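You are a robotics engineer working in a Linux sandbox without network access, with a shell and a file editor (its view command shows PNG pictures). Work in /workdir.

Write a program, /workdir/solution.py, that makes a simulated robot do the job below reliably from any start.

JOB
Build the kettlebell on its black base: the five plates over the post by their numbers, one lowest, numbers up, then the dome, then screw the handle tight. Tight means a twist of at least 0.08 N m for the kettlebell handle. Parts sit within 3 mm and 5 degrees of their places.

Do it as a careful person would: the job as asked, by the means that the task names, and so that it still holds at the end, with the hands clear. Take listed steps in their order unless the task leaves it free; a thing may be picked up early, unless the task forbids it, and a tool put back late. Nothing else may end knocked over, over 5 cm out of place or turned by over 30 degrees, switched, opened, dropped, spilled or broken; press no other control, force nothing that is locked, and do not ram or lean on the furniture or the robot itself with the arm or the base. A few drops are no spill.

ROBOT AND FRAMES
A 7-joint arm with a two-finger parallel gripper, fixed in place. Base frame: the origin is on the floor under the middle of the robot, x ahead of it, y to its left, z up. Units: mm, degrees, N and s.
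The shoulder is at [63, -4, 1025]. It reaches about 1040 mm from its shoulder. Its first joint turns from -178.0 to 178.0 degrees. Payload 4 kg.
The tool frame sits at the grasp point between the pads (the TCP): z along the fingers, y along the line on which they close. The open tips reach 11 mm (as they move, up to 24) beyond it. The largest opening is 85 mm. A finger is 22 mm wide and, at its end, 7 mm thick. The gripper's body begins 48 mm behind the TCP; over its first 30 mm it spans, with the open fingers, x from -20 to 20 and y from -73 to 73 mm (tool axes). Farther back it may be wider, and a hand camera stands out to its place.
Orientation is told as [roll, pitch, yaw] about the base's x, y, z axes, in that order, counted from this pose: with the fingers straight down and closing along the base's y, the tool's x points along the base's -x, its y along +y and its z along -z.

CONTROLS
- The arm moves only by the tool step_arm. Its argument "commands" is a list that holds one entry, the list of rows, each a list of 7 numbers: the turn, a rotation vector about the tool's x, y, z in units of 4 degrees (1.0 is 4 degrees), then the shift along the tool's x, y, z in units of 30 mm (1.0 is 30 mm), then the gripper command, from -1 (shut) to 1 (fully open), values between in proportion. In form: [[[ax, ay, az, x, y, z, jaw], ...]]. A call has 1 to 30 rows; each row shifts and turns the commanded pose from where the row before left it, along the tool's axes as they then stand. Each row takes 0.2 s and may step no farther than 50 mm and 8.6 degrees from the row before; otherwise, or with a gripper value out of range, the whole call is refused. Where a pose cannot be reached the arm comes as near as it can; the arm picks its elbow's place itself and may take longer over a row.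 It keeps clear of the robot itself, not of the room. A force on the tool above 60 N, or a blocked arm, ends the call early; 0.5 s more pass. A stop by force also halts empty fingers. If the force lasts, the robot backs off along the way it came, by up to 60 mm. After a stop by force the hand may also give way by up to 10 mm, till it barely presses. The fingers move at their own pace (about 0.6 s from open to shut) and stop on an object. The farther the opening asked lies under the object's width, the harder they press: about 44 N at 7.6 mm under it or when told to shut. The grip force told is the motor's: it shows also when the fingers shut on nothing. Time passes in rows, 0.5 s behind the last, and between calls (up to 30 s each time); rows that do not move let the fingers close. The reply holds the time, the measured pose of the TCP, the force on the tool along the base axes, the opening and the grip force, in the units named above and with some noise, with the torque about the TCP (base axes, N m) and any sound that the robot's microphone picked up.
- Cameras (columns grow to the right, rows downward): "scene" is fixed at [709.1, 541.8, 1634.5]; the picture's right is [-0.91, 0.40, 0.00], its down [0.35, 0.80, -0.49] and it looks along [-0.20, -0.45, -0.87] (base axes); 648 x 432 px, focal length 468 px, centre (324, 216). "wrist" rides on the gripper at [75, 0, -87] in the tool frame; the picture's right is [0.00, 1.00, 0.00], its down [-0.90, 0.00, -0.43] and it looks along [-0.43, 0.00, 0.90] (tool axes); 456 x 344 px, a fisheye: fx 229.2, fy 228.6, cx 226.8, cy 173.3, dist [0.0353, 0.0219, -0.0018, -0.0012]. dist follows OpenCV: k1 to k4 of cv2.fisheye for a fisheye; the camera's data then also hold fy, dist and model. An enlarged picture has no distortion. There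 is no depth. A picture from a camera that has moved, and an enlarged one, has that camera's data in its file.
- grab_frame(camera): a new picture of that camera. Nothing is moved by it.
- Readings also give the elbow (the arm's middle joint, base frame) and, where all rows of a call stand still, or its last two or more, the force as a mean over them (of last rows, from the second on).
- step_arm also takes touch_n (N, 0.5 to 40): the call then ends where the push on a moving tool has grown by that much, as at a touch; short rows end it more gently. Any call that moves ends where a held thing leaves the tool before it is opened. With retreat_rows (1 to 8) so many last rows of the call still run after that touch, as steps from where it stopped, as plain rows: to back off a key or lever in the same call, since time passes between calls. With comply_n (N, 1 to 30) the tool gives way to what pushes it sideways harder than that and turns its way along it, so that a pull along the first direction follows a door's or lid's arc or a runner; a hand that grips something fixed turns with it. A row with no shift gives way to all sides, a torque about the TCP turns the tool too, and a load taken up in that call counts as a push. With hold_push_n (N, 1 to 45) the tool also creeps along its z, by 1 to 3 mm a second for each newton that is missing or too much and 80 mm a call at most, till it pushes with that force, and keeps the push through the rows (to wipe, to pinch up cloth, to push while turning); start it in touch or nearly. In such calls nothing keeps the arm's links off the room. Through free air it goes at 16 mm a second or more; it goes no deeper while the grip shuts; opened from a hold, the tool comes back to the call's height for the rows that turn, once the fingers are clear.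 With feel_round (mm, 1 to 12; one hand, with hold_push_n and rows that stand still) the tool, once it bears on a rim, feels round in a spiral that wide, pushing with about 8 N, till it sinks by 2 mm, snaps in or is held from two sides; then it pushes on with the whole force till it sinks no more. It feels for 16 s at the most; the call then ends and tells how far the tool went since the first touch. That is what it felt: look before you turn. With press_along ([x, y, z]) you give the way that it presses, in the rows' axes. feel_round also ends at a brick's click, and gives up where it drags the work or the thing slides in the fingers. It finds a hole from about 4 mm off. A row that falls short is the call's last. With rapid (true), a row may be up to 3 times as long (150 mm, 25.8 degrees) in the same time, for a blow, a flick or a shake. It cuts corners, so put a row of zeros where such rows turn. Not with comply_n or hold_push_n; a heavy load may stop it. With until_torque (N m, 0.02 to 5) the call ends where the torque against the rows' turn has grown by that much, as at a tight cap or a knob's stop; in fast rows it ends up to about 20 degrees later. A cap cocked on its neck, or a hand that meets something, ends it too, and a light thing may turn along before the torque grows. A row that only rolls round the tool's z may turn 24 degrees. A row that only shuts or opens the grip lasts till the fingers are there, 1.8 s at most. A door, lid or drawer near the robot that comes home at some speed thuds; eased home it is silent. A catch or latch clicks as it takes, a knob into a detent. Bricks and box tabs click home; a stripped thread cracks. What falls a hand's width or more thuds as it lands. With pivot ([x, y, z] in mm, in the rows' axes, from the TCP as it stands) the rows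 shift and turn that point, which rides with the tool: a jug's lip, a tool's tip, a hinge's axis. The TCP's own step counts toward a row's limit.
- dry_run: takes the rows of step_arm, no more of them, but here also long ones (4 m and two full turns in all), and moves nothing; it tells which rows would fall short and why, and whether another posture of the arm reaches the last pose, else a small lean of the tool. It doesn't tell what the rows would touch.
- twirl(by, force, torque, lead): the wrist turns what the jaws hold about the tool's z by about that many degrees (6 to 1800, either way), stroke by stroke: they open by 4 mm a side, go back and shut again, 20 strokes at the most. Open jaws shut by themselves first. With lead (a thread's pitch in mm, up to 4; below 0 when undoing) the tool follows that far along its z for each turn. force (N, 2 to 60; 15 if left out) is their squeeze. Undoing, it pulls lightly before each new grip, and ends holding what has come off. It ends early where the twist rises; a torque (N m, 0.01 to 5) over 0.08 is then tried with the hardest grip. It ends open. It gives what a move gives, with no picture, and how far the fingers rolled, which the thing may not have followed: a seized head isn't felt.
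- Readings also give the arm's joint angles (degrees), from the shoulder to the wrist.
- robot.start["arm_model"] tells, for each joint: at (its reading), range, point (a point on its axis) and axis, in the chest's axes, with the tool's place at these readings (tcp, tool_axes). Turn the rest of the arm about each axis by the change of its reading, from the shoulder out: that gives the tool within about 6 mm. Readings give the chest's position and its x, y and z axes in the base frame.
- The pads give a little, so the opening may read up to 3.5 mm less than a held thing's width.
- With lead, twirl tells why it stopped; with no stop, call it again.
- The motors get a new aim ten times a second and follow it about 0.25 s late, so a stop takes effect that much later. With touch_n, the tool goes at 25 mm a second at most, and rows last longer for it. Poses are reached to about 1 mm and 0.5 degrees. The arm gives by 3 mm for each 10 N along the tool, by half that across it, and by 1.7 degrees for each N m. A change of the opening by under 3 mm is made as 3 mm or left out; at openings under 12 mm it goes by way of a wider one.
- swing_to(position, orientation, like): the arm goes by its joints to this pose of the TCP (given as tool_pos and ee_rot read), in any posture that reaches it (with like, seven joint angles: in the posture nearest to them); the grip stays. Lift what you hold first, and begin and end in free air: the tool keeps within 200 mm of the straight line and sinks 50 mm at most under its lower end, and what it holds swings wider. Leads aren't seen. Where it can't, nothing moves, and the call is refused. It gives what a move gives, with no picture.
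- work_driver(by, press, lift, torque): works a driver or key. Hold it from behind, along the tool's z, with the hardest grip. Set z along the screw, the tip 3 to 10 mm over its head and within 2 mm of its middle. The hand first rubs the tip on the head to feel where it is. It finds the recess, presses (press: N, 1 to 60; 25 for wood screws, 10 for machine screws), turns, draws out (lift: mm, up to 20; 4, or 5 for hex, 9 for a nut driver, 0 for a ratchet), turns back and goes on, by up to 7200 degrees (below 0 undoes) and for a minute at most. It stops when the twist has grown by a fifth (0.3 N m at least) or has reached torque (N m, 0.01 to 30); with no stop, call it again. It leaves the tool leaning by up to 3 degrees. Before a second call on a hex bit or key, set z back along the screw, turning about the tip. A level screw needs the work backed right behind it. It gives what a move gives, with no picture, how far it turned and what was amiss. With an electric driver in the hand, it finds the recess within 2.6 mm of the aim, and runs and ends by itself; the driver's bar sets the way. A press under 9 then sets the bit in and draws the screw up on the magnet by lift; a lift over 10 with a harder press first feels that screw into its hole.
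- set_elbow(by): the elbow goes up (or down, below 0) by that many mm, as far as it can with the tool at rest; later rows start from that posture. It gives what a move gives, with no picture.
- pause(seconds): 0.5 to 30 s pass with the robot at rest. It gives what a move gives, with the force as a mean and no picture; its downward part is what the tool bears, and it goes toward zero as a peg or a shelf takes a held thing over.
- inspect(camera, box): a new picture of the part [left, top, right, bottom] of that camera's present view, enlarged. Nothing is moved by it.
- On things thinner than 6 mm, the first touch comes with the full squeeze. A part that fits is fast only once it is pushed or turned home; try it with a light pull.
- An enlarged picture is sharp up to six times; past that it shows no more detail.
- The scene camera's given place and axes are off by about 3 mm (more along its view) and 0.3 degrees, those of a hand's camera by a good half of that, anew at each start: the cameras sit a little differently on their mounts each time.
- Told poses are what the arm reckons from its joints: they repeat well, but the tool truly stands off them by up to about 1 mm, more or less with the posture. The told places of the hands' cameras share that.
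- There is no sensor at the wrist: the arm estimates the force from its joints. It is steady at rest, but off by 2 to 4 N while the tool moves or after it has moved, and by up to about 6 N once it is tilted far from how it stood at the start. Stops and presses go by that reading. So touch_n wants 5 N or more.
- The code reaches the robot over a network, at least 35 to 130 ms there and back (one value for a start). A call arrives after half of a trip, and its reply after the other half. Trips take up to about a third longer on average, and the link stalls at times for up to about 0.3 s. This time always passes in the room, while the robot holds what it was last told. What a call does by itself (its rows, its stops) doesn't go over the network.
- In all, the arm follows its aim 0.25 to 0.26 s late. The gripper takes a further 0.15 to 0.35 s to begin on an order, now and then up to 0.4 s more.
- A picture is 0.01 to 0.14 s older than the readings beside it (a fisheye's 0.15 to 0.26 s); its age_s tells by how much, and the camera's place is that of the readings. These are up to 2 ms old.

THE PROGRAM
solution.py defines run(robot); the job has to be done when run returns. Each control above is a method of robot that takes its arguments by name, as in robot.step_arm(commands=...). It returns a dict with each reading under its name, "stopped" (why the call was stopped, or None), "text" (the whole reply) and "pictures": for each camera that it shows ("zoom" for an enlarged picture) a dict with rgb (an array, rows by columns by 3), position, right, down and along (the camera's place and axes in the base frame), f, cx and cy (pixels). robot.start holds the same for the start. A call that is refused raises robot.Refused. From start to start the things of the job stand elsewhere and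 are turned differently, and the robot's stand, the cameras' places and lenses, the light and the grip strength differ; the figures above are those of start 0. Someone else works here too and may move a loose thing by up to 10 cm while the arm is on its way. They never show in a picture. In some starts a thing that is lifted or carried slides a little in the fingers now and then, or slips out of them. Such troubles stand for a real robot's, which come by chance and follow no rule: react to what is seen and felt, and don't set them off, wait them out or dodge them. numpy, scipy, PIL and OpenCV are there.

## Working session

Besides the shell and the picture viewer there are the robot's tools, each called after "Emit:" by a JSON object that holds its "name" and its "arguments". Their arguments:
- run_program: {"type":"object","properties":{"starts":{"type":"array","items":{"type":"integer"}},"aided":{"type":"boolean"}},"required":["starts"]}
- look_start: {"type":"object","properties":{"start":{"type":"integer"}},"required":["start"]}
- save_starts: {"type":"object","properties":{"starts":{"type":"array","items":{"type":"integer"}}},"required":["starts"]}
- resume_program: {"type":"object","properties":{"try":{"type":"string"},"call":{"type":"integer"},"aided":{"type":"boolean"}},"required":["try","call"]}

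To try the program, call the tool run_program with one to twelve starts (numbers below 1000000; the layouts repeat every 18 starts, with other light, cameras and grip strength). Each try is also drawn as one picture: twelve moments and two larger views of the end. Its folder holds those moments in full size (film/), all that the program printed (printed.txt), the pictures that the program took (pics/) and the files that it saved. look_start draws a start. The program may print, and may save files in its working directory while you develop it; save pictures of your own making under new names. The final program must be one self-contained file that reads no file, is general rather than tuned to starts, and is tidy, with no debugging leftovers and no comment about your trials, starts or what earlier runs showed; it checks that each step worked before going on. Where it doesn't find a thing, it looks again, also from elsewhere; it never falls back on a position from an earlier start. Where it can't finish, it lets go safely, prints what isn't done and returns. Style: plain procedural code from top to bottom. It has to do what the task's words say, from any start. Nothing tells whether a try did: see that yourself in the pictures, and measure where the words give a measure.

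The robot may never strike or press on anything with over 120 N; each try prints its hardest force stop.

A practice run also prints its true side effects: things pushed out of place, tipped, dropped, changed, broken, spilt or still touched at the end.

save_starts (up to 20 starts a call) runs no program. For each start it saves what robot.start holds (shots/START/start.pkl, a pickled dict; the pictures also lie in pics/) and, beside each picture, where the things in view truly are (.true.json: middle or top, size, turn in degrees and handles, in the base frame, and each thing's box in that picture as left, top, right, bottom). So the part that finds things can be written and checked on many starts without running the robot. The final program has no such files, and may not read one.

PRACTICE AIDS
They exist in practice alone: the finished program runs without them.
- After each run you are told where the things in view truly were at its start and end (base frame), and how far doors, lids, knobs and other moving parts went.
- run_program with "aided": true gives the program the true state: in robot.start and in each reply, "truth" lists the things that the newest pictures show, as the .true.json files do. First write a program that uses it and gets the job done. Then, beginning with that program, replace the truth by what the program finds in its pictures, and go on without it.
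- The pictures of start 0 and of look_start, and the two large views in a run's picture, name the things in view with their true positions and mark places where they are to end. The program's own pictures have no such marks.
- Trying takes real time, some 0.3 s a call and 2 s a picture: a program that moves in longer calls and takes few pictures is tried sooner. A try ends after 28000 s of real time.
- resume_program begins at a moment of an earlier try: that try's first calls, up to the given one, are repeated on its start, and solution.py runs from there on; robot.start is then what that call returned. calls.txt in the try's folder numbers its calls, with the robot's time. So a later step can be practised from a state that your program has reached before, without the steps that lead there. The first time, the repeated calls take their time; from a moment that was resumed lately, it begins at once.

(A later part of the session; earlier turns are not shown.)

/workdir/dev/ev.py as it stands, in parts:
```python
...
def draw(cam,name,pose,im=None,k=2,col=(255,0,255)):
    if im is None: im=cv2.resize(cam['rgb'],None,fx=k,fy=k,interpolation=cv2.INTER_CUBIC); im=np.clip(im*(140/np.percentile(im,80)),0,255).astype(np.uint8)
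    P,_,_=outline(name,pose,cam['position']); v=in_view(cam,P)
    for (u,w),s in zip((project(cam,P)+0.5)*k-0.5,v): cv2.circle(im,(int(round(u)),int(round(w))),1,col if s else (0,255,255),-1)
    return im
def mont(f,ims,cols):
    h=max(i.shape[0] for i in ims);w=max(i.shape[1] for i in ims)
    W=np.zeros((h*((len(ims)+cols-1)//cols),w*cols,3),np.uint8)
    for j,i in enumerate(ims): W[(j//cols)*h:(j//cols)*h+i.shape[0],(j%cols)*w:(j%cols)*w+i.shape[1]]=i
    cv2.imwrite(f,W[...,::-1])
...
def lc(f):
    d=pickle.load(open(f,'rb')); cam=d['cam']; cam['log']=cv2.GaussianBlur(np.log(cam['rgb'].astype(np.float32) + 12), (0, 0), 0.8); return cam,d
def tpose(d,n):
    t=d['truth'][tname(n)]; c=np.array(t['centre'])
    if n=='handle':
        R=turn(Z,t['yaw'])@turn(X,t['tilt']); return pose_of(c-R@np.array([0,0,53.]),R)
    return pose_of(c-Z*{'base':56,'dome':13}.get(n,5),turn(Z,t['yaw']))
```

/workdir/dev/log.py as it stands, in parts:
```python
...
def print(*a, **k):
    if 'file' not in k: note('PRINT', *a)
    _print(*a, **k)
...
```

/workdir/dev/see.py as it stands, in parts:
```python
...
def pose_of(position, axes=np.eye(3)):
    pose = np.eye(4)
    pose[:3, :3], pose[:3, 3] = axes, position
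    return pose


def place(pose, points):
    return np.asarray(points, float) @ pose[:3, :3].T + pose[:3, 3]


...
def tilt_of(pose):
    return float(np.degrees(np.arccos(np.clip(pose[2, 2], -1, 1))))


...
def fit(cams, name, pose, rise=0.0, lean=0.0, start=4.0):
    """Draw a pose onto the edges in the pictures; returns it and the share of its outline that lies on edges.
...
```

```bash
cd /workdir && cat runs/013_start36/notes.txt | cut -c1-200
```

```text
 10.1 #2 search 1 False 0.83 [540. -17. 765.]
 10.1 #2 search 2 False 0.8 [536. 314. 765.]
 10.1 #2 search 3 False 0.79 [ 550. -185.  764.]
 10.1 #2 search 4 False 0.81 [682. 314. 765.]
 10.1 #2 search 5 False 0.7 [625. 179. 765.]
 10.1 #2 search base False 0.89 [673.  39. 765.]
 10.1 #2 search dome False 0.88 [687. -87. 765.]
 10.1 #3 lead [ 748. -200.  776.] False 0.82
 21.5 #4 look 1 25 0.95 (array([538.9, -15.6, 764.7]), 0)
 28.0 #5 look 1 25 0.95 (array([541.6, -15.6, 764.5]), 0)
 32.1 #6 look 1 25 0.96 (array([540.4, -17. , 764.7]), 0)
 32.1 #6 calibrate [540.3 -15.3   0.6  -1.4  -1.1] [-0.1 -0.1 -0.3  0.1 -0.1  0.2 -0.   0.2  0.1]
 34.2 #7 look base 25 1.0 (array([674.5,  40. , 765.2]), 0)
 34.2 #7 tip 0.92
 34.2 #7 stack base [674.6  40.  760.6] 760.0 [674.4  40.  873. ]
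 36.2 #8 look 1 25 0.88 (array([540.5, -15.3, 765.1]), 0)
 38.0 #9 free 1 0.92 [540.5 -16.2 764.6] 1.3
 38.0 #9 close 1 0.95 [540.3 -16.1 764.9]
 45.9 #9 touch 1 -0.7
 47.7 #9 grip 1 33.8 [-0.4 -0.2  1.8]
 55.4 #10 held 1 0.98 [0.3 1.3 0.6] [ 0.1 -1.1  0.3]
 55.4 #10 tip 0.92
 55.4 #10 aim [674.6  39.7 873. ] [ 0.2 -1.  11.4] 1.2
 66.0 #10 down -0.3 [-2.7, 0.8, -0.6]
 70.0 #11 look 1 25 0.9 (array([675.1,  39.7, 786.9]), 0)
 70.0 #11 tip 0.82
 70.0 #11 stack 1 [675.1  39.7 781.8] 782.0 [674.6  39.7 873. ]
 74.0 #12 look 2 25 0.84 (array([534.9, 316.2, 765. ]), 0)
 75.8 #13 free 2 0.91 [535.2 316.2 764. ] 1.4
 75.8 #13 close 2 0.91 [535.1 316.  764.4]
 80.6 #13 touch 2 -0.1
 82.4 #13 grip 2 33.8 [-0.3 -0.2  1.9]
 85.3 #13 PRINT stack_part(2,): the part slipped out of the fingers
 93.8 #15 search 2 False 0.77 [539. 320. 765.]
 99.2 #16 look 2 25 0.86 (array([537.5, 321.4, 765.2]), 2)
101.0 #17 free 2 0.89 [537.6 320.6 763.9] 1.3
101.0 #17 close 2 0.93 [537.5 320.5 764.4]
106.9 #17 touch 2 -0.4
108.8 #17 grip 2 33.8 [-0.1  0.3  2.4]
118.2 #18 held 2 0.98 [1.7 1.3 1.1] [ 0.2 -0.9 -0.4]
118.2 #18 tip 0.86
118.2 #18 aim [674.3  39.7 873. ] [ 2.5 -0.9 11.3] 0.9
119.5 #19 held 2 0.98 [-0.2 -0.   0.2] [ 0.  0. -0.]
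119.5 #19 tip 0.8
119.5 #19 aim [674.3  39.9 873. ] [-0.  -0.3 12.1] 0.4
132.4 #19 down -0.8 [-2.8, -0.9, -0.4]
136.3 #20 look 2 25 0.9 (array([674.9,  39.6, 796.8]), 0)
136.3 #20 tip 0.9
136.3 #20 stack 2 [674.8  39.6 791.1] 792.0 [674.6  39.8 873. ]
139.0 #21 look 3 25 0.86 (array([ 550.5, -184.6,  764.9]), 0)
140.8 #22 free 3 0.94 [ 550.4 -184.1  764.2] 0.7
140.8 #22 close 3 0.94 [ 550.4 -184.1  764.4]
145.7 #22 touch 3 -0.1
147.6 #22 grip 3 33.8 [0.4 0.3 2.4]
157.0 #23 held 3 0.97 [-0.3  1.  -0. ] [ 0.1 -0.5 -0.4]
157.0 #23 tip 0.89
157.0 #23 aim [674.1  39.8 873. ] [ 0.7 -0.6 12. ] 0.5
168.9 #23 down -0.6 [-0.6, -1.2, -2.3]
172.8 #24 look 3 25 0.93 (array([673.8,  39.7, 806.7]), 0)
172.8 #24 tip 0.91
172.8 #24 stack 3 [673.7  39.7 801.1] 802.0 [674.5  39.7 873. ]
175.5 #25 look 4 25 0.85 (array([682.1, 316.8, 765.1]), 0)
177.2 #26 free 4 0.92 [682.2 316.4 764.4] 1.6
177.2 #26 close 4 0.92 [682.  316.4 764.8]
182.1 #26 touch 4 -0.3
184.0 #26 grip 4 33.8 [ 0.3 -1.2  2.2]
186.9 #26 PRINT stack_part(4,): the part slipped out of the fingers
193.8 #28 search 4 False 0.8 [687. 308. 765.]
197.9 #29 look 4 25 0.9 (array([687.2, 308.8, 765.5]), 3)
199.7 #30 free 4 0.93 [686.5 308.4 764.1] 1.5
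199.7 #30 close 4 0.92 [686.4 308.5 764.7]
207.6 #30 touch 4 -0.1
209.5 #30 grip 4 33.8 [0.3 0.1 2. ]
218.9 #31 held 4 0.98 [0.2 0.9 0.3] [ 0.4 -0.9 -0.1]
218.9 #31 tip 0.9
218.9 #31 aim [674.5  39.7 873. ] [ 0.1 -1.  11.9] 0.9
228.4 #31 down -0.3 [0.5, 0.5, -0.1]
232.3 #32 look 4 25 0.93 (array([674.1,  39.7, 816.8]), 0)
232.3 #32 tip 0.93
232.3 #32 stack 4 [674.   39.7 811.4] 812.0 [674.5  40.2 873. ]
236.8 #33 look 5 25 0.88 (array([625. , 181.4, 765. ]), 0)
238.5 #34 free 5 0.92 [625.  181.1 764.7] 1.6
238.5 #34 close 5 0.92 [624.9 181.  765. ]
246.3 #34 touch 5 -0.7
248.1 #34 grip 5 33.8 [-0.4 -0.3  1.3]
257.0 #35 held 5 0.97 [0.7 1.3 1.2] [-0.1 -1.  -0.2]
257.0 #35 tip 0.91
257.0 #35 aim [674.8  39.9 873. ] [ 0.5 -0.8 11.2] 1.0
266.7 #35 down -0.2 [-1.1, -1.9, -1.9]
270.6 #36 look 5 25 0.85 (array([674.5,  39.5, 827.1]), 0)
270.6 #36 tip 0.93
270.6 #36 stack 5 [674.6  39.5 822.9] 822.0 [674.4  39.5 873. ]
272.6 #37 look dome 25 0.98 (array([688.1, -85.6, 765.1]), 0)
274.3 #38 free dome 0.97 [688.3 -85.8 765.3] 1.2
274.3 #38 close dome 0.97 [688.1 -85.8 765.2]
279.2 #38 touch dome -0.8
280.8 #38 grip dome 41.8 [-0.3 -0.1  2.5]
287.5 #39 held dome 0.99 [ 0.3  1.4 -0.2] [-2.6 -0.5  4.3]
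287.5 #39 tip 0.88
287.5 #39 aim [674.1  39.5 873. ] [ 0.6 -1.8 12. ] 0.7
293.5 #39 down 0.7 [0.7, -0.4, -2.0]
297.1 #40 look dome 25 0.76 (array([674.5,  40.1, 837.3]), 0)
297.1 #40 tip 0.94
297.1 #40 stack dome [673.2  39.9 839.1] 832.0 [674.7  39.9 873. ]
297.1 #40 PRINT stack_part('dome',): dome does not sit round the post
302.6 #42 search dome False 0.8 [674.  40. 838.]
305.9 #43 look dome 25 0.84 (array([675.2,  39.7, 837.6]), 0)
305.9 #43 tip 0.93
305.9 #43 stack dome [675.3  39.7 833.3] 832.0 [675.5  39.5 873. ]
308.2 #44 look handle 25 0.8 (array([ 757.5, -206.4,  775.6]), 98)
310.2 #45 free handle 0.81 [ 758.  -206.5  773.8] 96.1
310.2 #45 close handle 0.82 [ 757.7 -206.1  774.7]
315.2 #45 touch handle 0.1
316.6 #45 grip handle 20.9 [-0.3  0.2  1.1]
327.1 #45 set down handle -1.5
333.6 #46 look handle 25 0.89 (array([ 569.6, -185.1,  775.5]), 98)
335.5 #47 free handle 0.9 [ 569.3 -185.2  774.9] 97.9
335.5 #47 close handle 0.9 [ 569.4 -185.1  775.2]
343.4 #47 touch handle 0.9
344.8 #47 grip handle 20.9 [ 0.1 -0.7  2.1]
346.4 #47 upend -1.0 [57, 57, 57]
352.7 #48 held handle 0.87 [ 0.1 -0.8 -1.2] [0.3 0.4 0.4]
358.2 #48 set down handle -0.8
367.7 #49 look dome 25 0.82 (array([674.1,  40. , 837.3]), 0)
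367.7 #49 tip 0.93
367.7 #49 stack dome [672.8  39.9 840. ] 832.0 [674.3  39.9 873. ]
367.7 #49 PRINT start_thread(): dome does not sit round the post
372.9 #51 search dome False 0.81 [674.  41. 838.]
376.2 #52 look dome 25 0.79 (array([674.4,  39.8, 837.4]), 0)
376.2 #52 tip 0.93
376.2 #52 stack dome [673.2  39.9 838.9] 832.0 [674.5  39.7 873. ]
376.2 #52 PRINT start_thread(): dome does not sit round the post
381.8 #54 search dome False 0.81 [674.  40. 838.]
384.9 #55 look dome 25 0.84 (array([674.3,  40.2, 837.5]), 0)
384.9 #55 tip 0.93
384.9 #55 stack dome [673.3  40.  837.9] 832.0 [674.6  40.  873. ]
384.9 #55 PRINT start_thread(): dome does not sit round the post
390.2 #57 search dome False 0.8 [673.  40. 838.]
393.5 #58 look dome 25 0.85 (array([674.4,  39.9, 837.4]), 0)
393.5 #58 tip 0.93
393.5 #58 stack dome [674.2  39.9 833.7] 832.0 [674.7  39.7 873. ]
396.9 #59 look handle 25 0.85 (array([ 569.9, -185.8,  809.5]), 0)
398.8 #60 free handle 0.85 [ 570.2 -185.2  808.5] 0.1
398.8 #60 close handle 0.85 [ 570.1 -185.2  808.6]
405.8 #60 touch handle -0.7
407.2 #60 grip handle 20.5 [ 0.4 -0.3  0.7]
421.0 #61 over post 0.64 -3.3 0.93 [-0.   0.5]
424.6 #61 on post [-1.5  1.5 -9. ] [-6.9, 0.1, -0.2]
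434.8 #61 first stroke False [  0.4   0.8 -10.1] [-3.5, -3.0, 7.1]
437.5 #61 pull False [-0.7  1.   0.1] [-1.4, -3.6, -15.9]
437.5 #61 PRINT start_thread(): the thread did not catch
439.4 #61 PRINT drawing back: stopped in row 4: the arm was blocked; the commanded pose is now the measured one
442.4 #61 PRINT start_thread(): the arm fell short of a pose
444.1 #61 PRINT drawing back: the part slipped out of the fingers
448.2 #64 lead [ 624. -284.  810.] False 0.51
448.2 #65 lead [792. 408. 810.] False 0.38
448.2 #66 lead [ 660. -272.  776.] False 0.46
448.2 #67 lead [840. 496. 776.] False 0.0
448.2 #68 lead [ 672. -316.  798.] True 0.29
448.2 #69 lead [776. 436. 810.] True 0.36
499.4 #72 lead [828. 416. 810.] False 0.4
499.4 #73 lead [ 640. -192.  810.] False 0.37
499.4 #74 lead [432.  44. 810.] False 0.39
499.4 #75 lead [ 676. -208.  776.] False 0.35
499.4 #76 lead [ 680. -204.  814.] True 0.48
499.4 #77 lead [688. 468. 814.] True 0.29
499.4 #78 lead [756. 496. 806.] True 0.0
560.7 #81 lead [ 652. -380.  810.] False 0.46
560.7 #82 lead [ 624. -312.  810.] False 0.45
560.7 #83 lead [432. 184. 810.] False 0.28
560.7 #84 lead [432.  36. 810.] False 0.37
560.7 #85 lead [ 664. -384.  811.] True 0.4
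560.7 #85 PRINT start_thread(): cannot find ['handle']
603.7 #85 PRINT not done (<function start_thread at 0x7faf42408f40>,)
```

```bash
cd /workdir && grep -n -A40 "stack dome" runs/013_start46/notes.txt | cut -c1-200 | head -50; echo; grep -A60 "stack dome" runs/013_start39/notes.txt | cut -c1-200 | head -60
```

```text
88:269.8 #34 stack dome [681.4 181.8 832.1] 832.0 [681.4 181.8 873. ]
89-272.4 #35 look handle 25 0.68 (array([ 741.8, -112.5,  810. ]), 0)
90-274.7 #36 free handle 0.77 [ 742.2 -113.3  808.3] 0.5
91-274.7 #36 close handle 0.75 [ 742.3 -113.5  808.5]
92-278.9 #36 touch handle -0.7
93-280.3 #36 grip handle 20.8 [0.3 1.1 0.7]
94-290.0 #36 set down handle -1.7
95-297.2 #37 look dome 25 0.75 (array([681.5, 181.6, 837.3]), 0)
96-297.2 #37 tip 0.91
97:297.2 #37 stack dome [681.6 181.6 832.6] 832.0 [681.3 181.6 873. ]
98-300.3 #38 look handle 25 0.81 (array([ 525.3, -152.6,  809.6]), 0)
99-302.3 #39 free handle 0.77 [ 525.1 -152.6  809.2] 0.2
100-302.3 #39 close handle 0.77 [ 525.2 -152.7  809.2]
101-308.7 #39 touch handle 0.6
102-310.2 #39 grip handle 20.8 [-0.1  0.1  2.1]
103-321.7 #40 over post 0.88 0.3 0.8 [0.2 0.4]
104-324.0 #40 on post [-0.8  1.8 -7.9] [-1.5, 2.3, -1.3]
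105-334.2 #40 first stroke False [ 0.3  1.4 -9.8] [3.4, -1.3, 6.0]
106-337.0 #40 pull False [-0.3  0.1  0.2] [5.9, -0.7, -15.5]
107-337.0 #40 PRINT start_thread(): the thread did not catch
108-338.9 #40 PRINT drawing back: stopped in row 4: the arm was blocked; the commanded pose is now the measured one
109-343.0 #40 PRINT start_thread(): the arm fell short of a pose
110-344.5 #40 PRINT drawing back: the part slipped out of the fingers
111-348.0 #43 lead [ 620. -208.  810.] False 0.36
112-348.0 #44 lead [ 576. -200.  810.] False 0.37
113-348.0 #45 lead [ 652. -216.  776.] False 0.39
114-348.0 #46 lead [764. 496. 810.] False 0.47
115-348.0 #47 lead [ 624. -204.  806.] True 0.31
116-348.0 #48 lead [700. 496. 806.] True 0.39
117-398.9 #51 lead [ 604. -116.  810.] False 0.35
118-398.9 #52 lead [824. 484. 776.] False 0.41
119-398.9 #53 lead [ 656. -108.  805.] True 0.5
120-398.9 #54 lead [ 608. -104.  814.] True 0.49
121-398.9 #55 lead [732. 480. 810.] True 0.47
122-457.0 #58 lead [ 636. -280.  810.] False 0.0
123-457.0 #59 lead [392. 172. 810.] False 0.35
124-457.0 #60 lead [392. 248. 810.] False 0.35
125-457.0 #61 lead [728. 464. 776.] False 0.29
126-457.0 #62 lead [ 648. -328.  814.] True 0.46
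127-457.0 #63 lead [ 612. -308.  806.] True 0.0
128-457.0 #64 lead [732. 464. 806.] True 0.0
129-457.0 #65 lead [444. 152. 798.] True 0.3
130-457.0 #65 PRINT start_thread(): cannot find ['handle']
131-523.8 #68 lead [ 588. -192.  810.] False 0.35
132-523.8 #69 lead [ 652. -216.  776.] False 0.37
133-523.8 #70 lead [768. 496. 810.] False 0.48
134-523.8 #71 lead [ 624. -228.  805.] True 0.29
135-523.8 #72 lead [ 580. -192.  814.] True 0.44
136-523.8 #73 lead [676. 496. 814.] True 0.36
137-523.8 #74 lead [752. 420. 814.] True 0.0

276.6 #35 stack dome [666.6 100.8 833.3] 832.0 [666.9 101.6 873. ]
280.0 #36 look handle 25 0.86 (array([ 657.2, -240.4,  775.9]), 98)
282.0 #37 free handle 0.87 [ 657.2 -240.6  775.4] 98.3
282.0 #37 close handle 0.87 [ 657.1 -240.6  775.5]
290.5 #37 touch handle -1.1
292.0 #37 grip handle 21.2 [-0.1 -0.6  0.2]
301.1 #37 set down handle -0.8
308.0 #38 look handle 25 0.92 (array([ 517. , -235. ,  775.5]), 98)
310.0 #39 free handle 0.93 [ 516.7 -235.1  774.8] 98.1
310.0 #39 close handle 0.93 [ 516.8 -235.1  775.1]
315.0 #39 touch handle 0.4
316.4 #39 grip handle 20.8 [-0.7 -0.4  1.7]
318.0 #39 upend -1.0 [57, 57, 57]
324.5 #40 held handle 0.91 [ 0.1 -1.1 -1.2] [0.5 0.1 0.5]
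328.1 #40 set down handle 0.0
338.0 #41 look dome 25 0.84 (array([666.6, 101. , 837.4]), 0)
338.0 #41 tip 0.94
338.0 #41 stack dome [666.5 101.  833.6] 832.0 [666.7 101.8 873. ]
341.8 #42 look handle 25 0.92 (array([ 517.8, -237.5,  809.5]), 0)
343.8 #43 free handle 0.9 [ 518.  -237.1  808.7] 0.1
343.8 #43 close handle 0.9 [ 518.  -237.2  808.9]
348.1 #43 touch handle -0.1
349.5 #43 grip handle 20.8 [ 0.5 -0.3  1.6]
357.5 #43 PRINT start_thread(): the arm fell short of a pose
366.8 #43 set down handle -1.1
374.6 #44 look dome 25 0.84 (array([666.8, 100.6, 837.2]), 0)
374.6 #44 tip 0.95
374.6 #44 stack dome [666.6 100.6 833.3] 832.0 [666.9 101.4 873. ]
378.5 #45 look handle 25 0.93 (array([ 517.3, -237.6,  809.6]), 0)
380.4 #46 free handle 0.93 [ 517.6 -237.2  808.6] 0.1
380.4 #46 close handle 0.93 [ 517.6 -237.3  808.8]
384.7 #46 touch handle 1.0
386.1 #46 grip handle 20.8 [0.7 0.2 2.5]
393.9 #46 PRINT start_thread(): the arm fell short of a pose
402.7 #46 set down handle 2.5
410.5 #47 look dome 25 0.82 (array([666.8, 100.3, 837.4]), 0)
410.5 #47 tip 0.93
410.5 #47 stack dome [666.7 100.4 833.3] 832.0 [667.  101.2 873. ]
414.4 #48 look handle 25 0.94 (array([ 517.9, -239. ,  809.6]), 0)
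416.5 #49 free handle 0.92 [ 517.9 -239.   809.5] 0.1
416.5 #49 close handle 0.92 [ 517.8 -239.   809.5]
420.8 #49 touch handle -0.6
422.2 #49 grip handle 20.4 [-0.1 -0.1  1.1]
430.0 #49 PRINT start_thread(): the arm fell short of a pose
440.1 #49 set down handle -0.8
448.0 #50 look dome 25 0.83 (array([666.4, 100.8, 837.4]), 0)
448.0 #50 tip 0.93
448.0 #50 stack dome [666.4 100.8 833.7] 832.0 [666.7 101.6 873. ]
451.9 #51 look handle 25 0.94 (array([ 518.1, -239.2,  809.6]), 0)
453.8 #52 free handle 0.92 [ 518.3 -238.9  808.9] 0.0
453.8 #52 close handle 0.92 [ 518.3 -238.9  809. ]
458.1 #52 touch handle 0.4
459.7 #52 grip handle 20.8 [ 0.4 -0.8  1.9]
467.5 #52 PRINT start_thread(): the arm fell short of a pose
478.5 #52 set down handle 2.9
486.2 #53 look dome 25 0.84 (array([666.9, 100.1, 837.4]), 0)
486.2 #53 tip 0.94
486.2 #53 stack dome [666.8 100.1 833.9] 832.0 [667.  100.8 873. ]
490.0 #54 look handle 25 0.94 (array([ 518.4, -240.9,  809.6]), 0)
492.0 #55 free handle 0.92 [ 518.3 -241.   809.6] 0.2
```

```bash
cd /workdir && awk '$1>=349 && $1<=360' runs/013_start39/moves.txt | cut -c1-520; echo; awk '$1>=310 && $1<=345' runs/013_start46/moves.txt | cut -c1-480; echo;  awk '$1>=82 && $1<=87' runs/013_start36/moves.txt | cut -c1-480;  awk '$1>=184 && $1<=188' runs/013_start36/moves.txt | cut -c1-480; grep -B3 -A3 slipped runs/013_start39/notes.txt
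```

```text
349.5 step_arm 2 {} [520.2, -241.0, 858.0] [-0.2, 0.3, 117.8] F [1.3, -0.2, 1.3] T [0.13, 0.14, 0.17] w 20.8 26.0 [-50.6, 45.8, -40.7, 86.3, -147.2, -59.9, 119.8] None []
351.1 step_arm 5 {} [519.7, -240.1, 882.7] [-0.1, 0.3, 117.8] F [-0.1, -0.2, -3.9] T [0.09, 0.17, 0.17] w 20.8 25.5 [-51.2, 44.0, -42.0, 84.8, -148.4, -63.1, 120.7] None []
353.1 step_arm 7 {} [519.9, -240.6, 988.3] [-0.1, 0.3, 117.8] F [0.0, -1.0, -3.5] T [0.25, 0.14, 0.22] w 20.8 25.8 [-52.3, 38.3, -46.4, 74.4, -152.6, -78.2, 124.7] None []
356.7 step_arm 30 {} [582.6, -89.0, 987.0] [0.5, 0.2, -146.2] F [1.3, -1.1, -1.0] T [0.11, 0.22, 0.1] w 20.8 25.8 [-38.4, 74.2, -114.5, 71.9, -98.2, -117.5, 174.9] None ['out of reach, approached as far as the arm can: row 14 (row 14: joint 6, 7 at its end (1 is at the shoulder); short by 12.0 mm and 7.0 degrees)']
357.5 step_arm 1 {} [582.5, -88.9, 987.2] [0.5, 0.2, -146.2] F [1.3, -1.3, -0.9] T [0.13, 0.22, 0.11] w 20.8 26.2 [-38.4, 74.1, -114.4, 71.9, -98.3, -117.4, 174.9] None []

310.2 step_arm 2 {} [528.9, -153.8, 858.8] [0.1, 0.0, 162.2] F [-0.4, 1.1, 0.2] T [-0.03, 0.01, -0.02] w 20.8 33.7 [-20.7, 36.3, -3.8, 92.4, 3.0, 51.4, -2.1] None []
311.8 step_arm 5 {} [529.1, -153.8, 883.3] [0.0, 0.0, 162.2] F [0.7, -0.6, -4.9] T [0.15, 0.14, -0.09] w 20.8 33.4 [-20.8, 34.3, -3.9, 90.7, 2.7, 55.1, -1.8] None []
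313.8 step_arm 7 {} [529.8, -153.7, 989.8] [0.0, 0.0, 162.1] F [0.7, 0.2, -5.4] T [0.1, 0.05, 0.01] w 20.8 34.1 [-20.7, 27.8, -3.9, 80.4, 1.9, 71.8, -1.2] None []
319.6 step_arm 26 {} [675.9, 183.2, 987.6] [0.3, 0.2, -8.5] F [-0.1, -1.1, -4.2] T [0.3, 0.01, 0.0] w 20.8 33.0 [5.5, 55.9, -42.1, 35.9, 33.5, 95.4, 142.7] None []
320.6 step_arm 2 {} [677.4, 181.4, 978.0] [-0.2, 0.0, -8.5] F [0.1, 0.9, -2.9] T [0.04, 0.04, -0.1] w 20.8 34.2 [5.3, 56.2, -41.7, 37.1, 33.8, 94.1, 142.4] None []
321.7 step_arm 2 {} [677.5, 181.8, 978.5] [0.3, 0.3, -9.1] F [0.2, -0.5, -3.5] T [0.17, 0.11, -0.05] w 20.8 33.6 [5.2, 56.3, -41.9, 36.8, 33.4, 94.3, 142.1] None []
324.0 step_arm 8 {'touch_n': 6} [676.8, 183.6, 964.7] [0.3, 0.1, -8.9] F [-1.5, 2.3, -1.3] T [0.06, 0.02, -0.05] w 20.8 33.6 [4.6, 56.4, -41.8, 39.8, 33.5, 91.6, 141.3] stopped in row 8: the force on the tool changed by as much as was asked; the commanded pose now lies on the row's line, as far along as the tool got []
330.6 step_arm 30 {'hold_push_n': 8, 'until_torque': 0.5} [682.4, 182.2, 963.8] [-0.2, 0.7, 174.6] F [8.1, 2.7, 5.3] T [-0.12, -0.06, -0.13] w 20.8 33.8 [13.5, 52.2, -8.8, 40.2, 7.1, 87.3, -24.6] None []
334.2 step_arm 15 {'hold_push_n': 8, 'until_torque': 0.5} [680.0, 179.0, 962.8] [-0.7, -0.1, 86.3] F [3.4, -1.3, 6.0] T [-0.11, 0.06, -0.21] w 20.4 33.5 [18.8, 51.1, 8.3, 41.9, -6.3, 86.6, -107.0] None []
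337.0 step_arm 11 {'touch_n': 20} [680.0, 179.1, 963.0] [0.0, -0.1, 86.2] F [5.9, -0.7, -15.5] T [0.04, -0.21, -0.14] w 20.4 33.9 [18.6, 51.7, 8.3, 40.7, -6.6, 87.9, -107.0] None []
338.9 step_arm 4 {} [680.0, 179.1, 963.7] [1.8, 0.2, 86.2] F [3.9, 0.3, -4.4] T [0.15, -0.02, -0.07] w 20.4 34.0 [18.2, 53.9, 8.4, 36.1, -7.0, 92.1, -107.1] stopped in row 4: the arm was blocked; the commanded pose is now the measured one ['stops so far: 1']
343.0 step_arm 17 {} [527.1, -145.9, 953.9] [-0.3, -0.7, 162.4] F [5.9, 10.1, -21.7] T [0.19, 0.18, -0.05] w 20.8 34.2 [-21.9, 29.6, -6.6, 84.6, 3.2, 66.7, -2.8] None ['stops so far: 1']
344.5 step_arm 4 {} [527.3, -154.0, 999.5] [0.3, -0.2, 162.2] F [-0.2, -0.3, 1.0] T [0.07, 0.04, 0.04] w 0.0 27.2 [-22.0, 27.4, -6.1, 79.3, 3.3, 73.6, -2.2] stopped in row 4: the held thing left the tool; the commanded pose is now the measured one ['stops so far: 1']

82.4 step_arm 2 {} [532.9, 308.7, 786.7] [-0.1, 28.2, -105.3] F [-1.5, 2.0, 2.3] T [-0.5, -0.13, -0.01] w 33.8 34.9 [-5.0, 53.7, -42.1, 101.5, 31.3, 18.4, 28.0] None []
84.0 step_arm 5 {} [533.4, 308.9, 811.4] [-0.1, 27.9, -104.9] F [-1.3, -1.1, -4.0] T [-0.22, -0.13, -0.05] w 33.8 34.9 [-6.2, 51.7, -44.8, 100.4, 29.9, 22.5, 28.7] None []
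85.3 step_arm 8 {} [533.2, 308.4, 877.5] [0.1, 28.0, -104.9] F [-2.0, -0.8, 1.2] T [-0.31, -0.36, -0.16] w 0.0 21.2 [-9.6, 46.3, -50.9, 97.9, 25.9, 31.1, 30.0] stopped in row 5: the held thing left the tool; the commanded pose is now the measured one []
86.7 step_arm 2 {} [533.2, 308.4, 877.1] [0.0, 28.0, -104.9] F [-1.7, 0.5, 1.1] T [-0.42, -0.28, -0.15] w 10.1 0.1 [-9.6, 46.4, -50.9, 97.9, 25.9, 31.0, 30.1] None []
184.0 step_arm 2 {} [675.1, 314.7, 787.5] [0.0, 27.8, -175.5] F [-3.7, -0.5, 6.2] T [-0.39, -0.08, -0.09] w 33.8 35.1 [38.9, 52.8, 11.3, 81.7, 11.5, 21.9, -39.3] None []
185.5 step_arm 5 {} [675.1, 315.9, 812.0] [0.0, 27.9, -175.5] F [-1.3, -2.1, -3.1] T [0.01, -0.08, 0.06] w 33.8 34.7 [38.9, 50.5, 11.0, 81.2, 11.5, 24.6, -38.6] None []
186.9 step_arm 8 {} [674.7, 315.7, 877.5] [0.0, 28.1, -175.5] F [-0.3, -0.1, 0.6] T [-0.22, 0.05, 0.04] w 0.0 28.5 [38.2, 44.9, 9.9, 78.7, 11.1, 32.3, -36.3] stopped in row 5: the held thing left the tool; the commanded pose is now the measured one []
 79.8 #13 close 2 0.94 [497.4 305.6 764.5]
 86.0 #13 touch 2 -0.5
 87.4 #13 grip 2 34.0 [0.  0.2 1.2]
 93.2 #13 PRINT stack_part(2,): the part slipped out of the fingers
 99.2 #15 search 2 False 0.75 [558. 228. 765.]
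103.2 #16 look 2 25 0.94 (array([557.7, 230.5, 764.7]), 4)
105.2 #17 free 2 0.94 [557.2 229.9 764.4] 0.2
```

View /workdir/runs/013_start36/film.png

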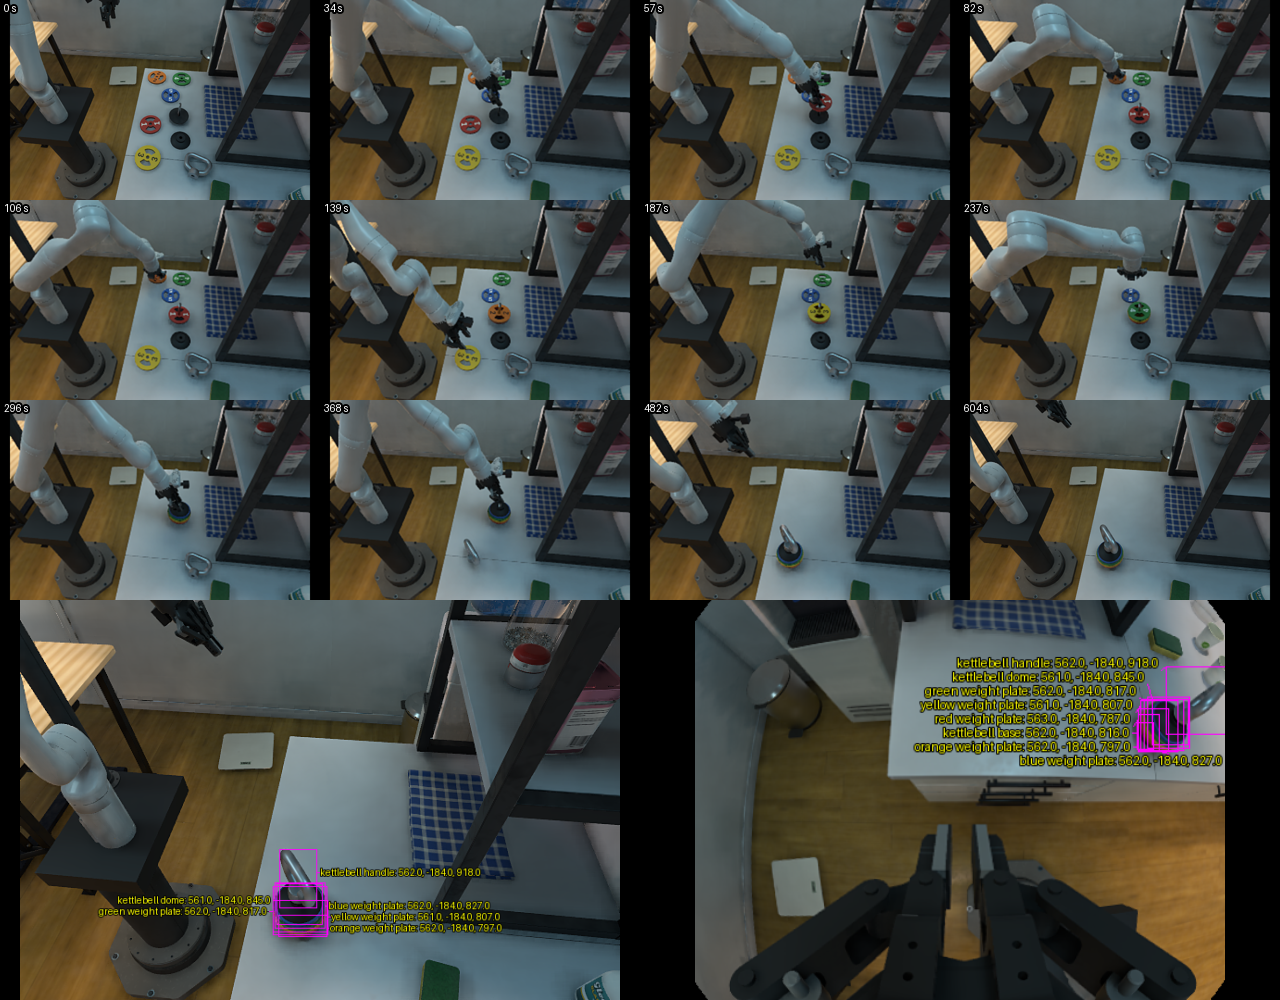

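```bash
cd /workdir && cat > /tmp/b1.py <<'E'
import sys; sys.path.insert(0,'/workdir/dev')
from ev import *
ims=[]
for f in ['013_start36/c040','013_start36/c049','013_start46/c034','013_start39/c035']:
    cam,d=lc('/workdir/runs/'+f+'.pkl'); tp=tpose(d,'dome')
    p,s=fit([cam],'dome',tp,rise=10,start=1.5); print(f,np.round(tp[:3,3],1),np.round(p[:3,3],1),s)
    ims.append(draw(cam,'dome',tp,k=1.5 if 0 else 2))
mont('/tmp/m.png',ims,2)
E
python /tmp/b1.py; awk '$1>=316 && $1<=345' runs/013_start39/moves.txt | cut -c1-250 | sed 's/F .*w /w /'; echo;  awk '$1>=344 && $1<=370' runs/013_start36/moves.txt | cut -c1-250 | sed 's/F .*w /w /'
```

```text
013_start36/c040 [674.  41. 832.] [673.1  39.9 839.9] 0.8281996250152588
013_start36/c049 [674.  41. 832.] [672.8  40.  839.9] 0.8550316095352173
013_start46/c034 [681. 183. 832.] [681.4 181.8 832.1] 0.7120032906532288
013_start39/c035 [668. 101. 832.] [668.6 100.5 840. ] 0.7007618546485901
316.4 step_arm 2 {} [542.1, -194.8, 789.2] [15.2, -0.2, 152.3] w 20.8 25.6 [-6.5, 47.9, 11.8, 87.1, 7.9, 49.5, -18.2] None []
318.0 step_arm 5 {} [543.2, -194.8, 814.1] [14.9, -0.2, 152.3] w 20.8 25.8 [-6.8, 45.5, 11.7, 86.3, 7.8, 52.5, -17.4] None []
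320.1 step_arm 7 {} [542.6, -194.0, 894.4] [14.9, -0.2, 152.3] w 20.8 26.0 [-6.6, 38.9, 11.9, 81.8, 8.0, 63.2, -15.3] None []
324.5 step_arm 19 {} [501.4, -248.4, 879.6] [-82.3, 0.2, 117.6] w 20.8 25.9 [-95.5, 73.3, -44.1, 107.4, -59.3, 45.6, 66.4] None []
325.7 step_arm 2 {} [502.5, -246.3, 868.0] [-82.4, 0.9, 118.2] w 20.8 26.2 [-95.1, 75.0, -43.7, 106.7, -58.6, 45.6, 67.8] None []
328.1 step_arm 10 {'touch_n': 6} [502.9, -246.9, 853.9] [-82.6, 0.9, 118.1] w 9: the force on the tool changed by as much as was asked; t
329.1 step_arm 2 {} [502.9, -246.9, 854.1] [-82.4, 0.9, 118.2] w 20.8 25.8 [-94.7, 76.7, -43.0, 105.8, -58.2, 45.5, 68.8] None []
330.5 step_arm 2 {} [503.1, -246.9, 854.9] [-82.4, 0.9, 118.2] w 44.3 0.0 [-94.7, 76.6, -43.0, 105.8, -58.2, 45.5, 68.7] None []
332.1 step_arm 5 {} [462.6, -267.6, 854.7] [-82.4, 0.9, 118.1] w 44.3 0.0 [-98.7, 74.9, -39.7, 104.9, -53.8, 51.2, 66.2] None []
333.6 step_arm 4 {} [463.2, -268.0, 933.2] [-82.3, 0.9, 118.2] w 44.3 0.1 [-100.0, 64.6, -43.1, 107.9, -56.2, 53.4, 59.7] None []
338.0 step_arm 18 {} [659.8, 100.8, 932.7] [-0.3, 27.9, -170.6] w 44.3 0.1 [-21.8, 40.0, -51.1, 95.0, -124.1, -39.3, 136.1] None []
341.8 step_arm 15 {} [422.0, -290.5, 933.1] [0.0, -0.1, 117.8] w 36.3 0.1 [-67.6, 35.1, -46.3, 91.6, -152.9, -65.2, 132.7] None []
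343.8 step_arm 5 {} [520.0, -241.7, 901.9] [0.1, -0.1, 117.9] w 36.3 0.1 [-51.7, 43.3, -43.5, 82.6, -149.1, -66.5, 121.5] None []

344.8 step_arm 2 {} [589.8, -142.0, 789.7] [15.2, 0.0, 159.9] w 20.9 34.9 [-0.5, 50.4, 11.5, 80.8, 7.6, 52.8, -16.8] None []
346.4 step_arm 5 {} [589.6, -141.8, 814.5] [14.9, 0.1, 159.8] w 20.9 34.6 [-0.7, 48.1, 11.4, 80.2, 7.5, 55.4, -16.0] None []
348.3 step_arm 7 {} [589.3, -141.8, 895.1] [14.9, 0.1, 159.8] w 20.9 34.4 [-0.7, 41.9, 11.6, 75.7, 7.6, 65.8, -13.9] None []
352.7 step_arm 19 {} [554.8, -200.2, 878.5] [-82.6, 0.0, 125.2] w 20.9 34.3 [-86.1, 75.0, -45.8, 102.6, -57.1, 45.3, 62.1] None []
353.9 step_arm 2 {} [557.1, -199.9, 868.7] [-82.2, 0.5, 125.7] w 20.9 34.6 [-85.3, 75.9, -45.2, 101.6, -56.4, 45.4, 62.4] None []
354.9 step_arm 2 {} [555.9, -199.0, 868.1] [-82.2, 0.5, 125.7] w 20.9 34.6 [-85.4, 75.9, -45.2, 101.8, -56.4, 45.3, 62.6] None []
355.8 step_arm 2 {} [556.8, -199.2, 868.6] [-82.3, 0.1, 125.2] w 20.9 35.1 [-85.6, 76.1, -45.5, 102.2, -57.0, 44.8, 62.8] None []
358.2 step_arm 10 {'touch_n': 6} [557.1, -200.0, 853.5] [-82.5, 0.1, 125.2] w 9: the force on the tool changed by as much as was asked; 
359.2 step_arm 2 {} [557.0, -198.9, 853.7] [-82.3, 0.0, 125.2] w 20.9 35.3 [-85.3, 77.9, -44.8, 101.4, -56.6, 44.8, 63.9] None []
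360.6 step_arm 2 {} [556.9, -199.1, 854.8] [-82.3, 0.0, 125.3] w 43.9 0.1 [-85.3, 77.8, -44.8, 101.4, -56.6, 44.8, 63.8] None []
362.1 step_arm 5 {} [519.8, -225.7, 854.1] [-82.3, 0.0, 125.2] w 43.9 0.1 [-89.2, 76.2, -41.8, 100.7, -52.7, 50.2, 61.6] None []
363.6 step_arm 4 {} [519.6, -225.0, 933.6] [-82.3, 0.0, 125.2] w 43.9 0.2 [-90.6, 66.2, -45.0, 103.8, -55.1, 52.0, 55.3] None []
367.7 step_arm 17 {} [668.0, 39.1, 932.0] [0.2, 28.4, -175.8] w 43.9 0.0 [12.5, 29.9, 13.3, 96.9, -16.2, 26.2, 14.4] None []
369.2 step_arm 2 {} [667.9, 39.0, 931.9] [0.2, 28.4, -175.9] w 54.0 0.1 [12.5, 29.9, 13.3, 96.9, -16.3, 26.2, 14.4] None []
```

View /tmp/m.png

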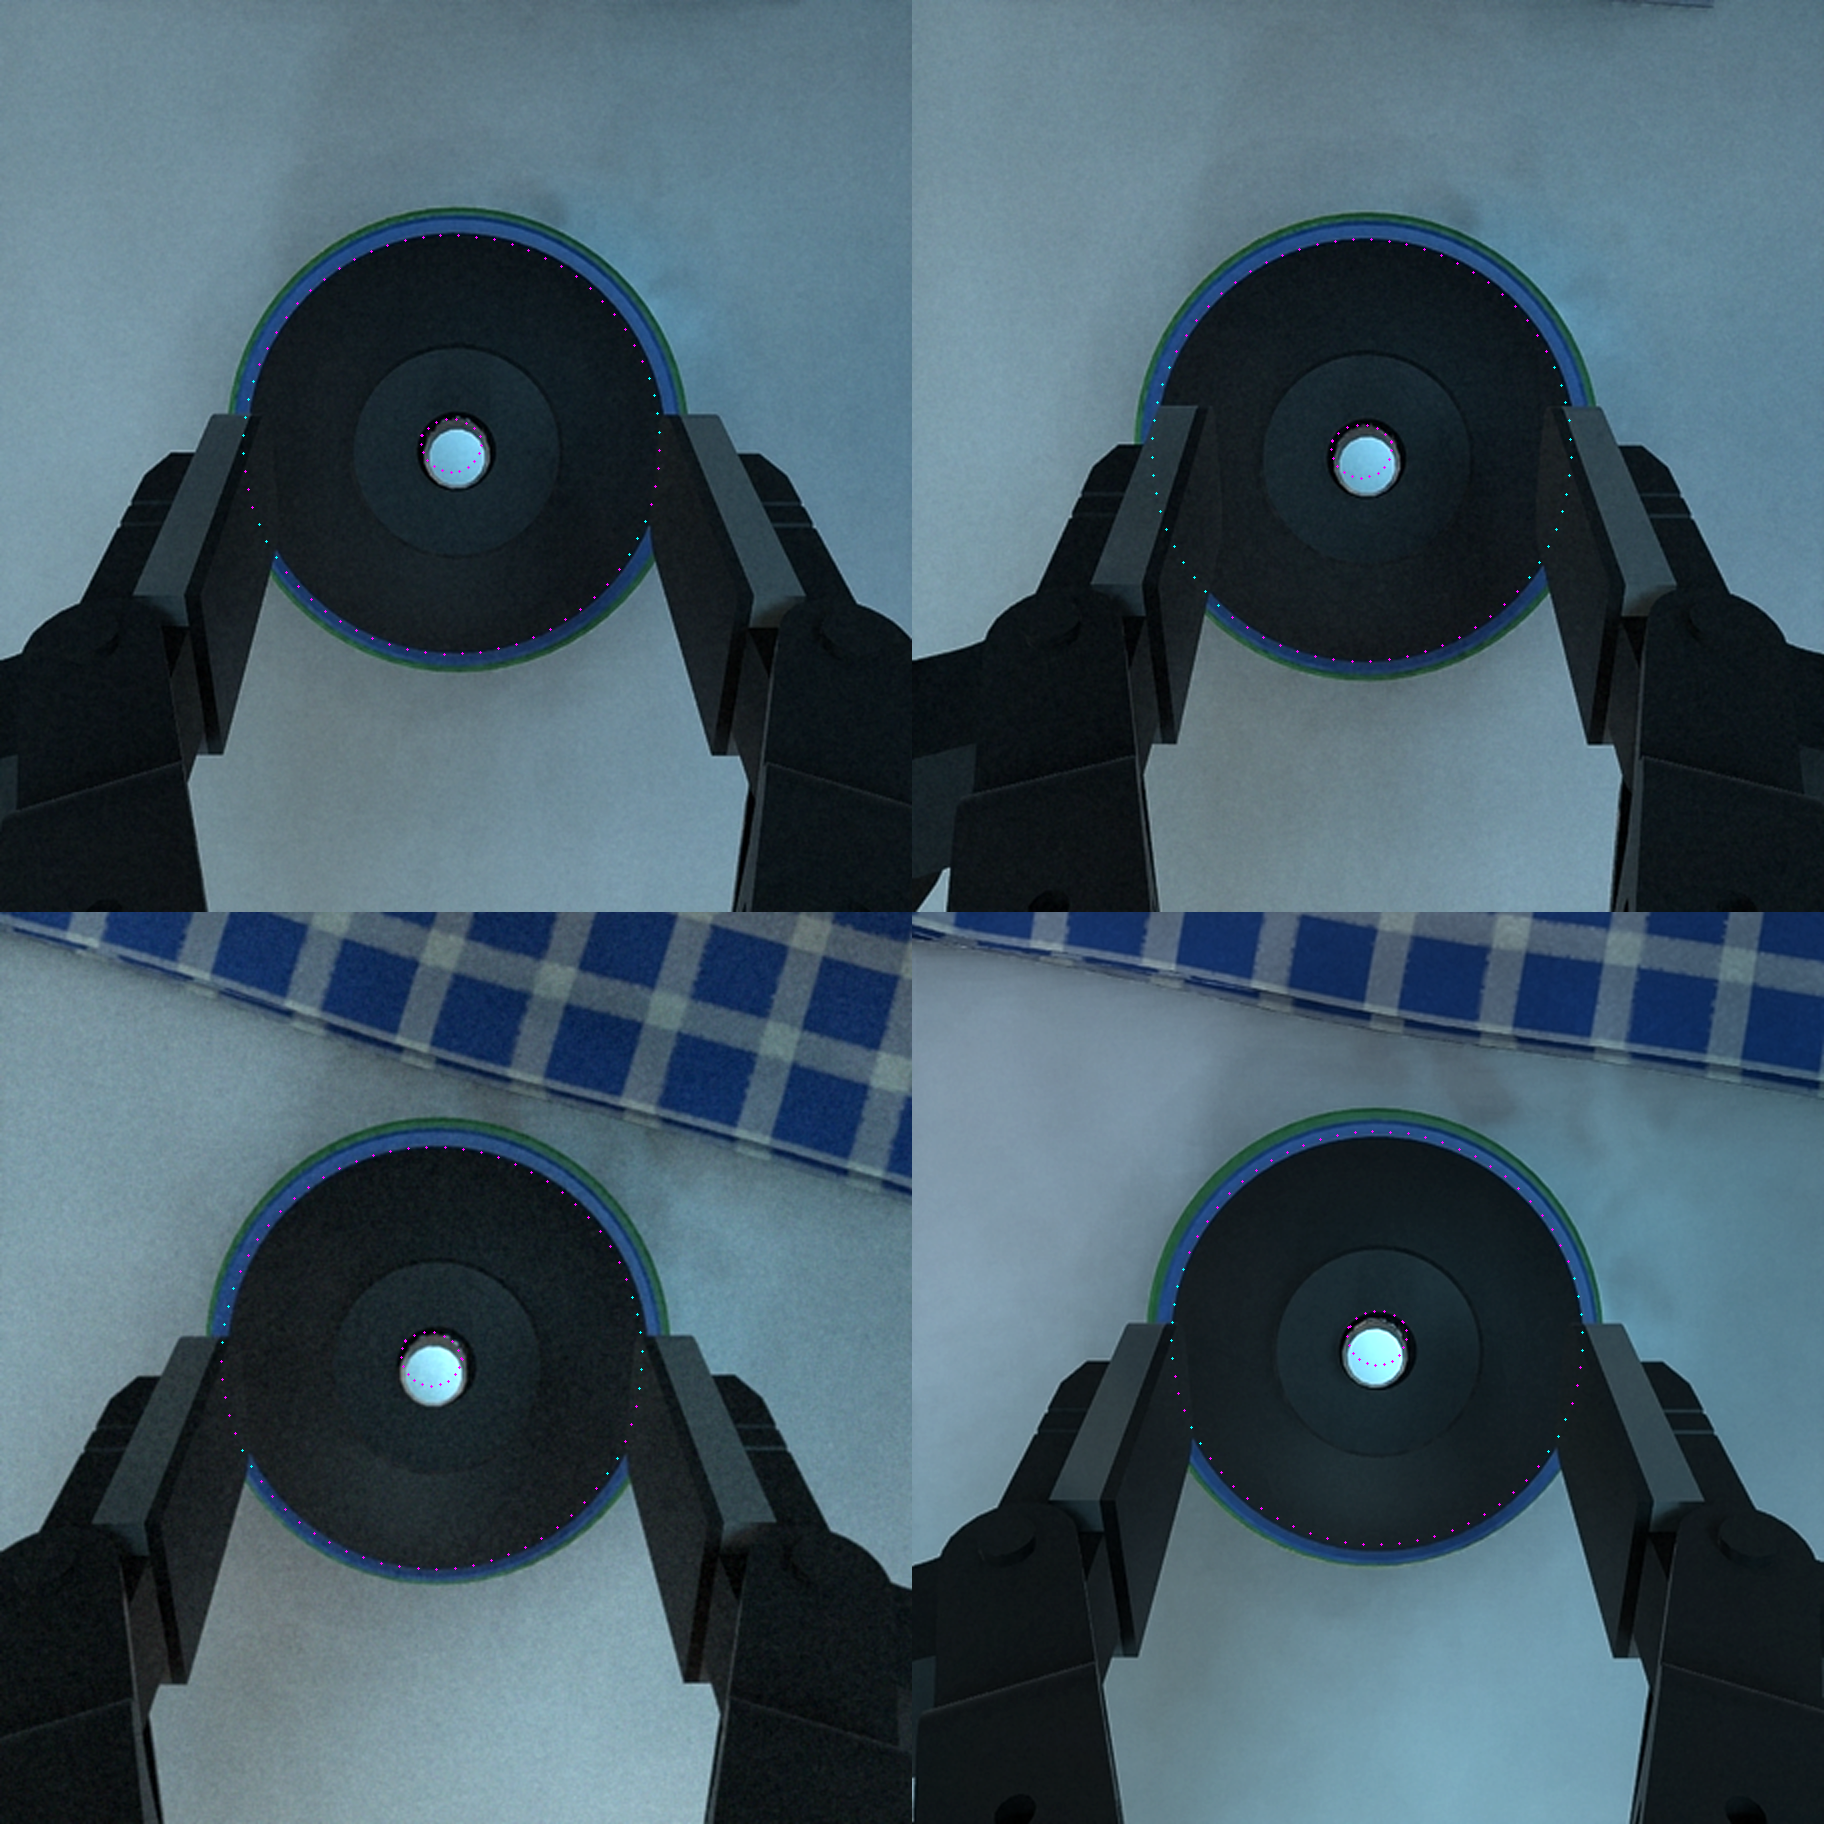

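```bash
cd /workdir && cat > /tmp/b2.py <<'E'
import sys; sys.path.insert(0,'/workdir/dev')
from ev import *
ims=[]
for f in ['013_start36/c061','013_start46/c040']:
    cam,d=lc('/workdir/runs/'+f+'.pkl'); print(d['truth']['kettlebell handle'], d['known']['base'][:3,3], d['truth']['kettlebell base']['centre'])
    hp=cam['tool']@pose_of([-4,0,23])@d['held']['inside']; print(np.round(hp,2))
    for lean in (0.3,4):
      for st in (1.5,3):
        p,s=fit([cam],'handle',hp,rise=0.5 if lean<1 else 3,lean=lean,start=st); print(lean,st,np.round(p[:3,3],1),np.round(place(p,53*Z),1),round(s,2),round(tilt_of(p),1))
    ims.append(draw(cam,'handle',hp,k=2))
mont('/tmp/m.png',ims,2)
E
python /tmp/b2.py
```

```text
{'name': 'kettlebell handle', 'centre': [676.0, 39.0, 932.0], 'size': [125.0, 42.0, 106.0], 'yaw': -21.0, 'tilt': 0, 'foot_top_z': [879.0, 986.0]} [674.74101001  39.67246247 760.        ] [674.0, 41.0, 816.0]
[[ 9.3000e-01  3.6000e-01  0.0000e+00  6.7513e+02]
 [-3.6000e-01  9.3000e-01 -0.0000e+00  3.9500e+01]
 [-0.0000e+00 -0.0000e+00  1.0000e+00  8.7779e+02]
 [ 0.0000e+00  0.0000e+00  0.0000e+00  1.0000e+00]]
0.3 1.5 [676.   38.1 877.8] [676.1  38.  930.8] 0.91 0.2
0.3 3 [672.   40.3 877.7] [671.8  40.1 930.7] 0.64 0.3
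4 1.5 [672.7  39.9 877.3] [675.4  38.6 930.2] 0.9 3.2
4 3 [673.7  39.9 877. ] [672.3  39.9 929.9] 0.68 1.5
{'name': 'kettlebell handle', 'centre': [681.0, 182.0, 933.0], 'size': [125.0, 42.0, 106.0], 'yaw': 171.0, 'tilt': 0, 'foot_top_z': [879.0, 986.0]} [681.33252113 181.55184121 760.        ] [681.0, 183.0, 816.0]
[[ 9.9000e-01  1.6000e-01  0.0000e+00  6.8087e+02]
 [-1.6000e-01  9.9000e-01 -0.0000e+00  1.8163e+02]
 [-1.0000e-02  0.0000e+00  1.0000e+00  8.7890e+02]
 [ 0.0000e+00  0.0000e+00  0.0000e+00  1.0000e+00]]
0.3 1.5 [681.3 180.6 878.9] [681.7 180.4 931.9] 0.9 0.5
0.3 3 [681.1 180.6 878.9] [681.4 180.4 931.9] 0.88 0.5
4 1.5 [679.  180.8 878.4] [681.2 180.7 931.3] 0.9 2.4
4 3 [679.3 180.8 878.3] [681.3 180.6 931.3] 0.91 2.2
```

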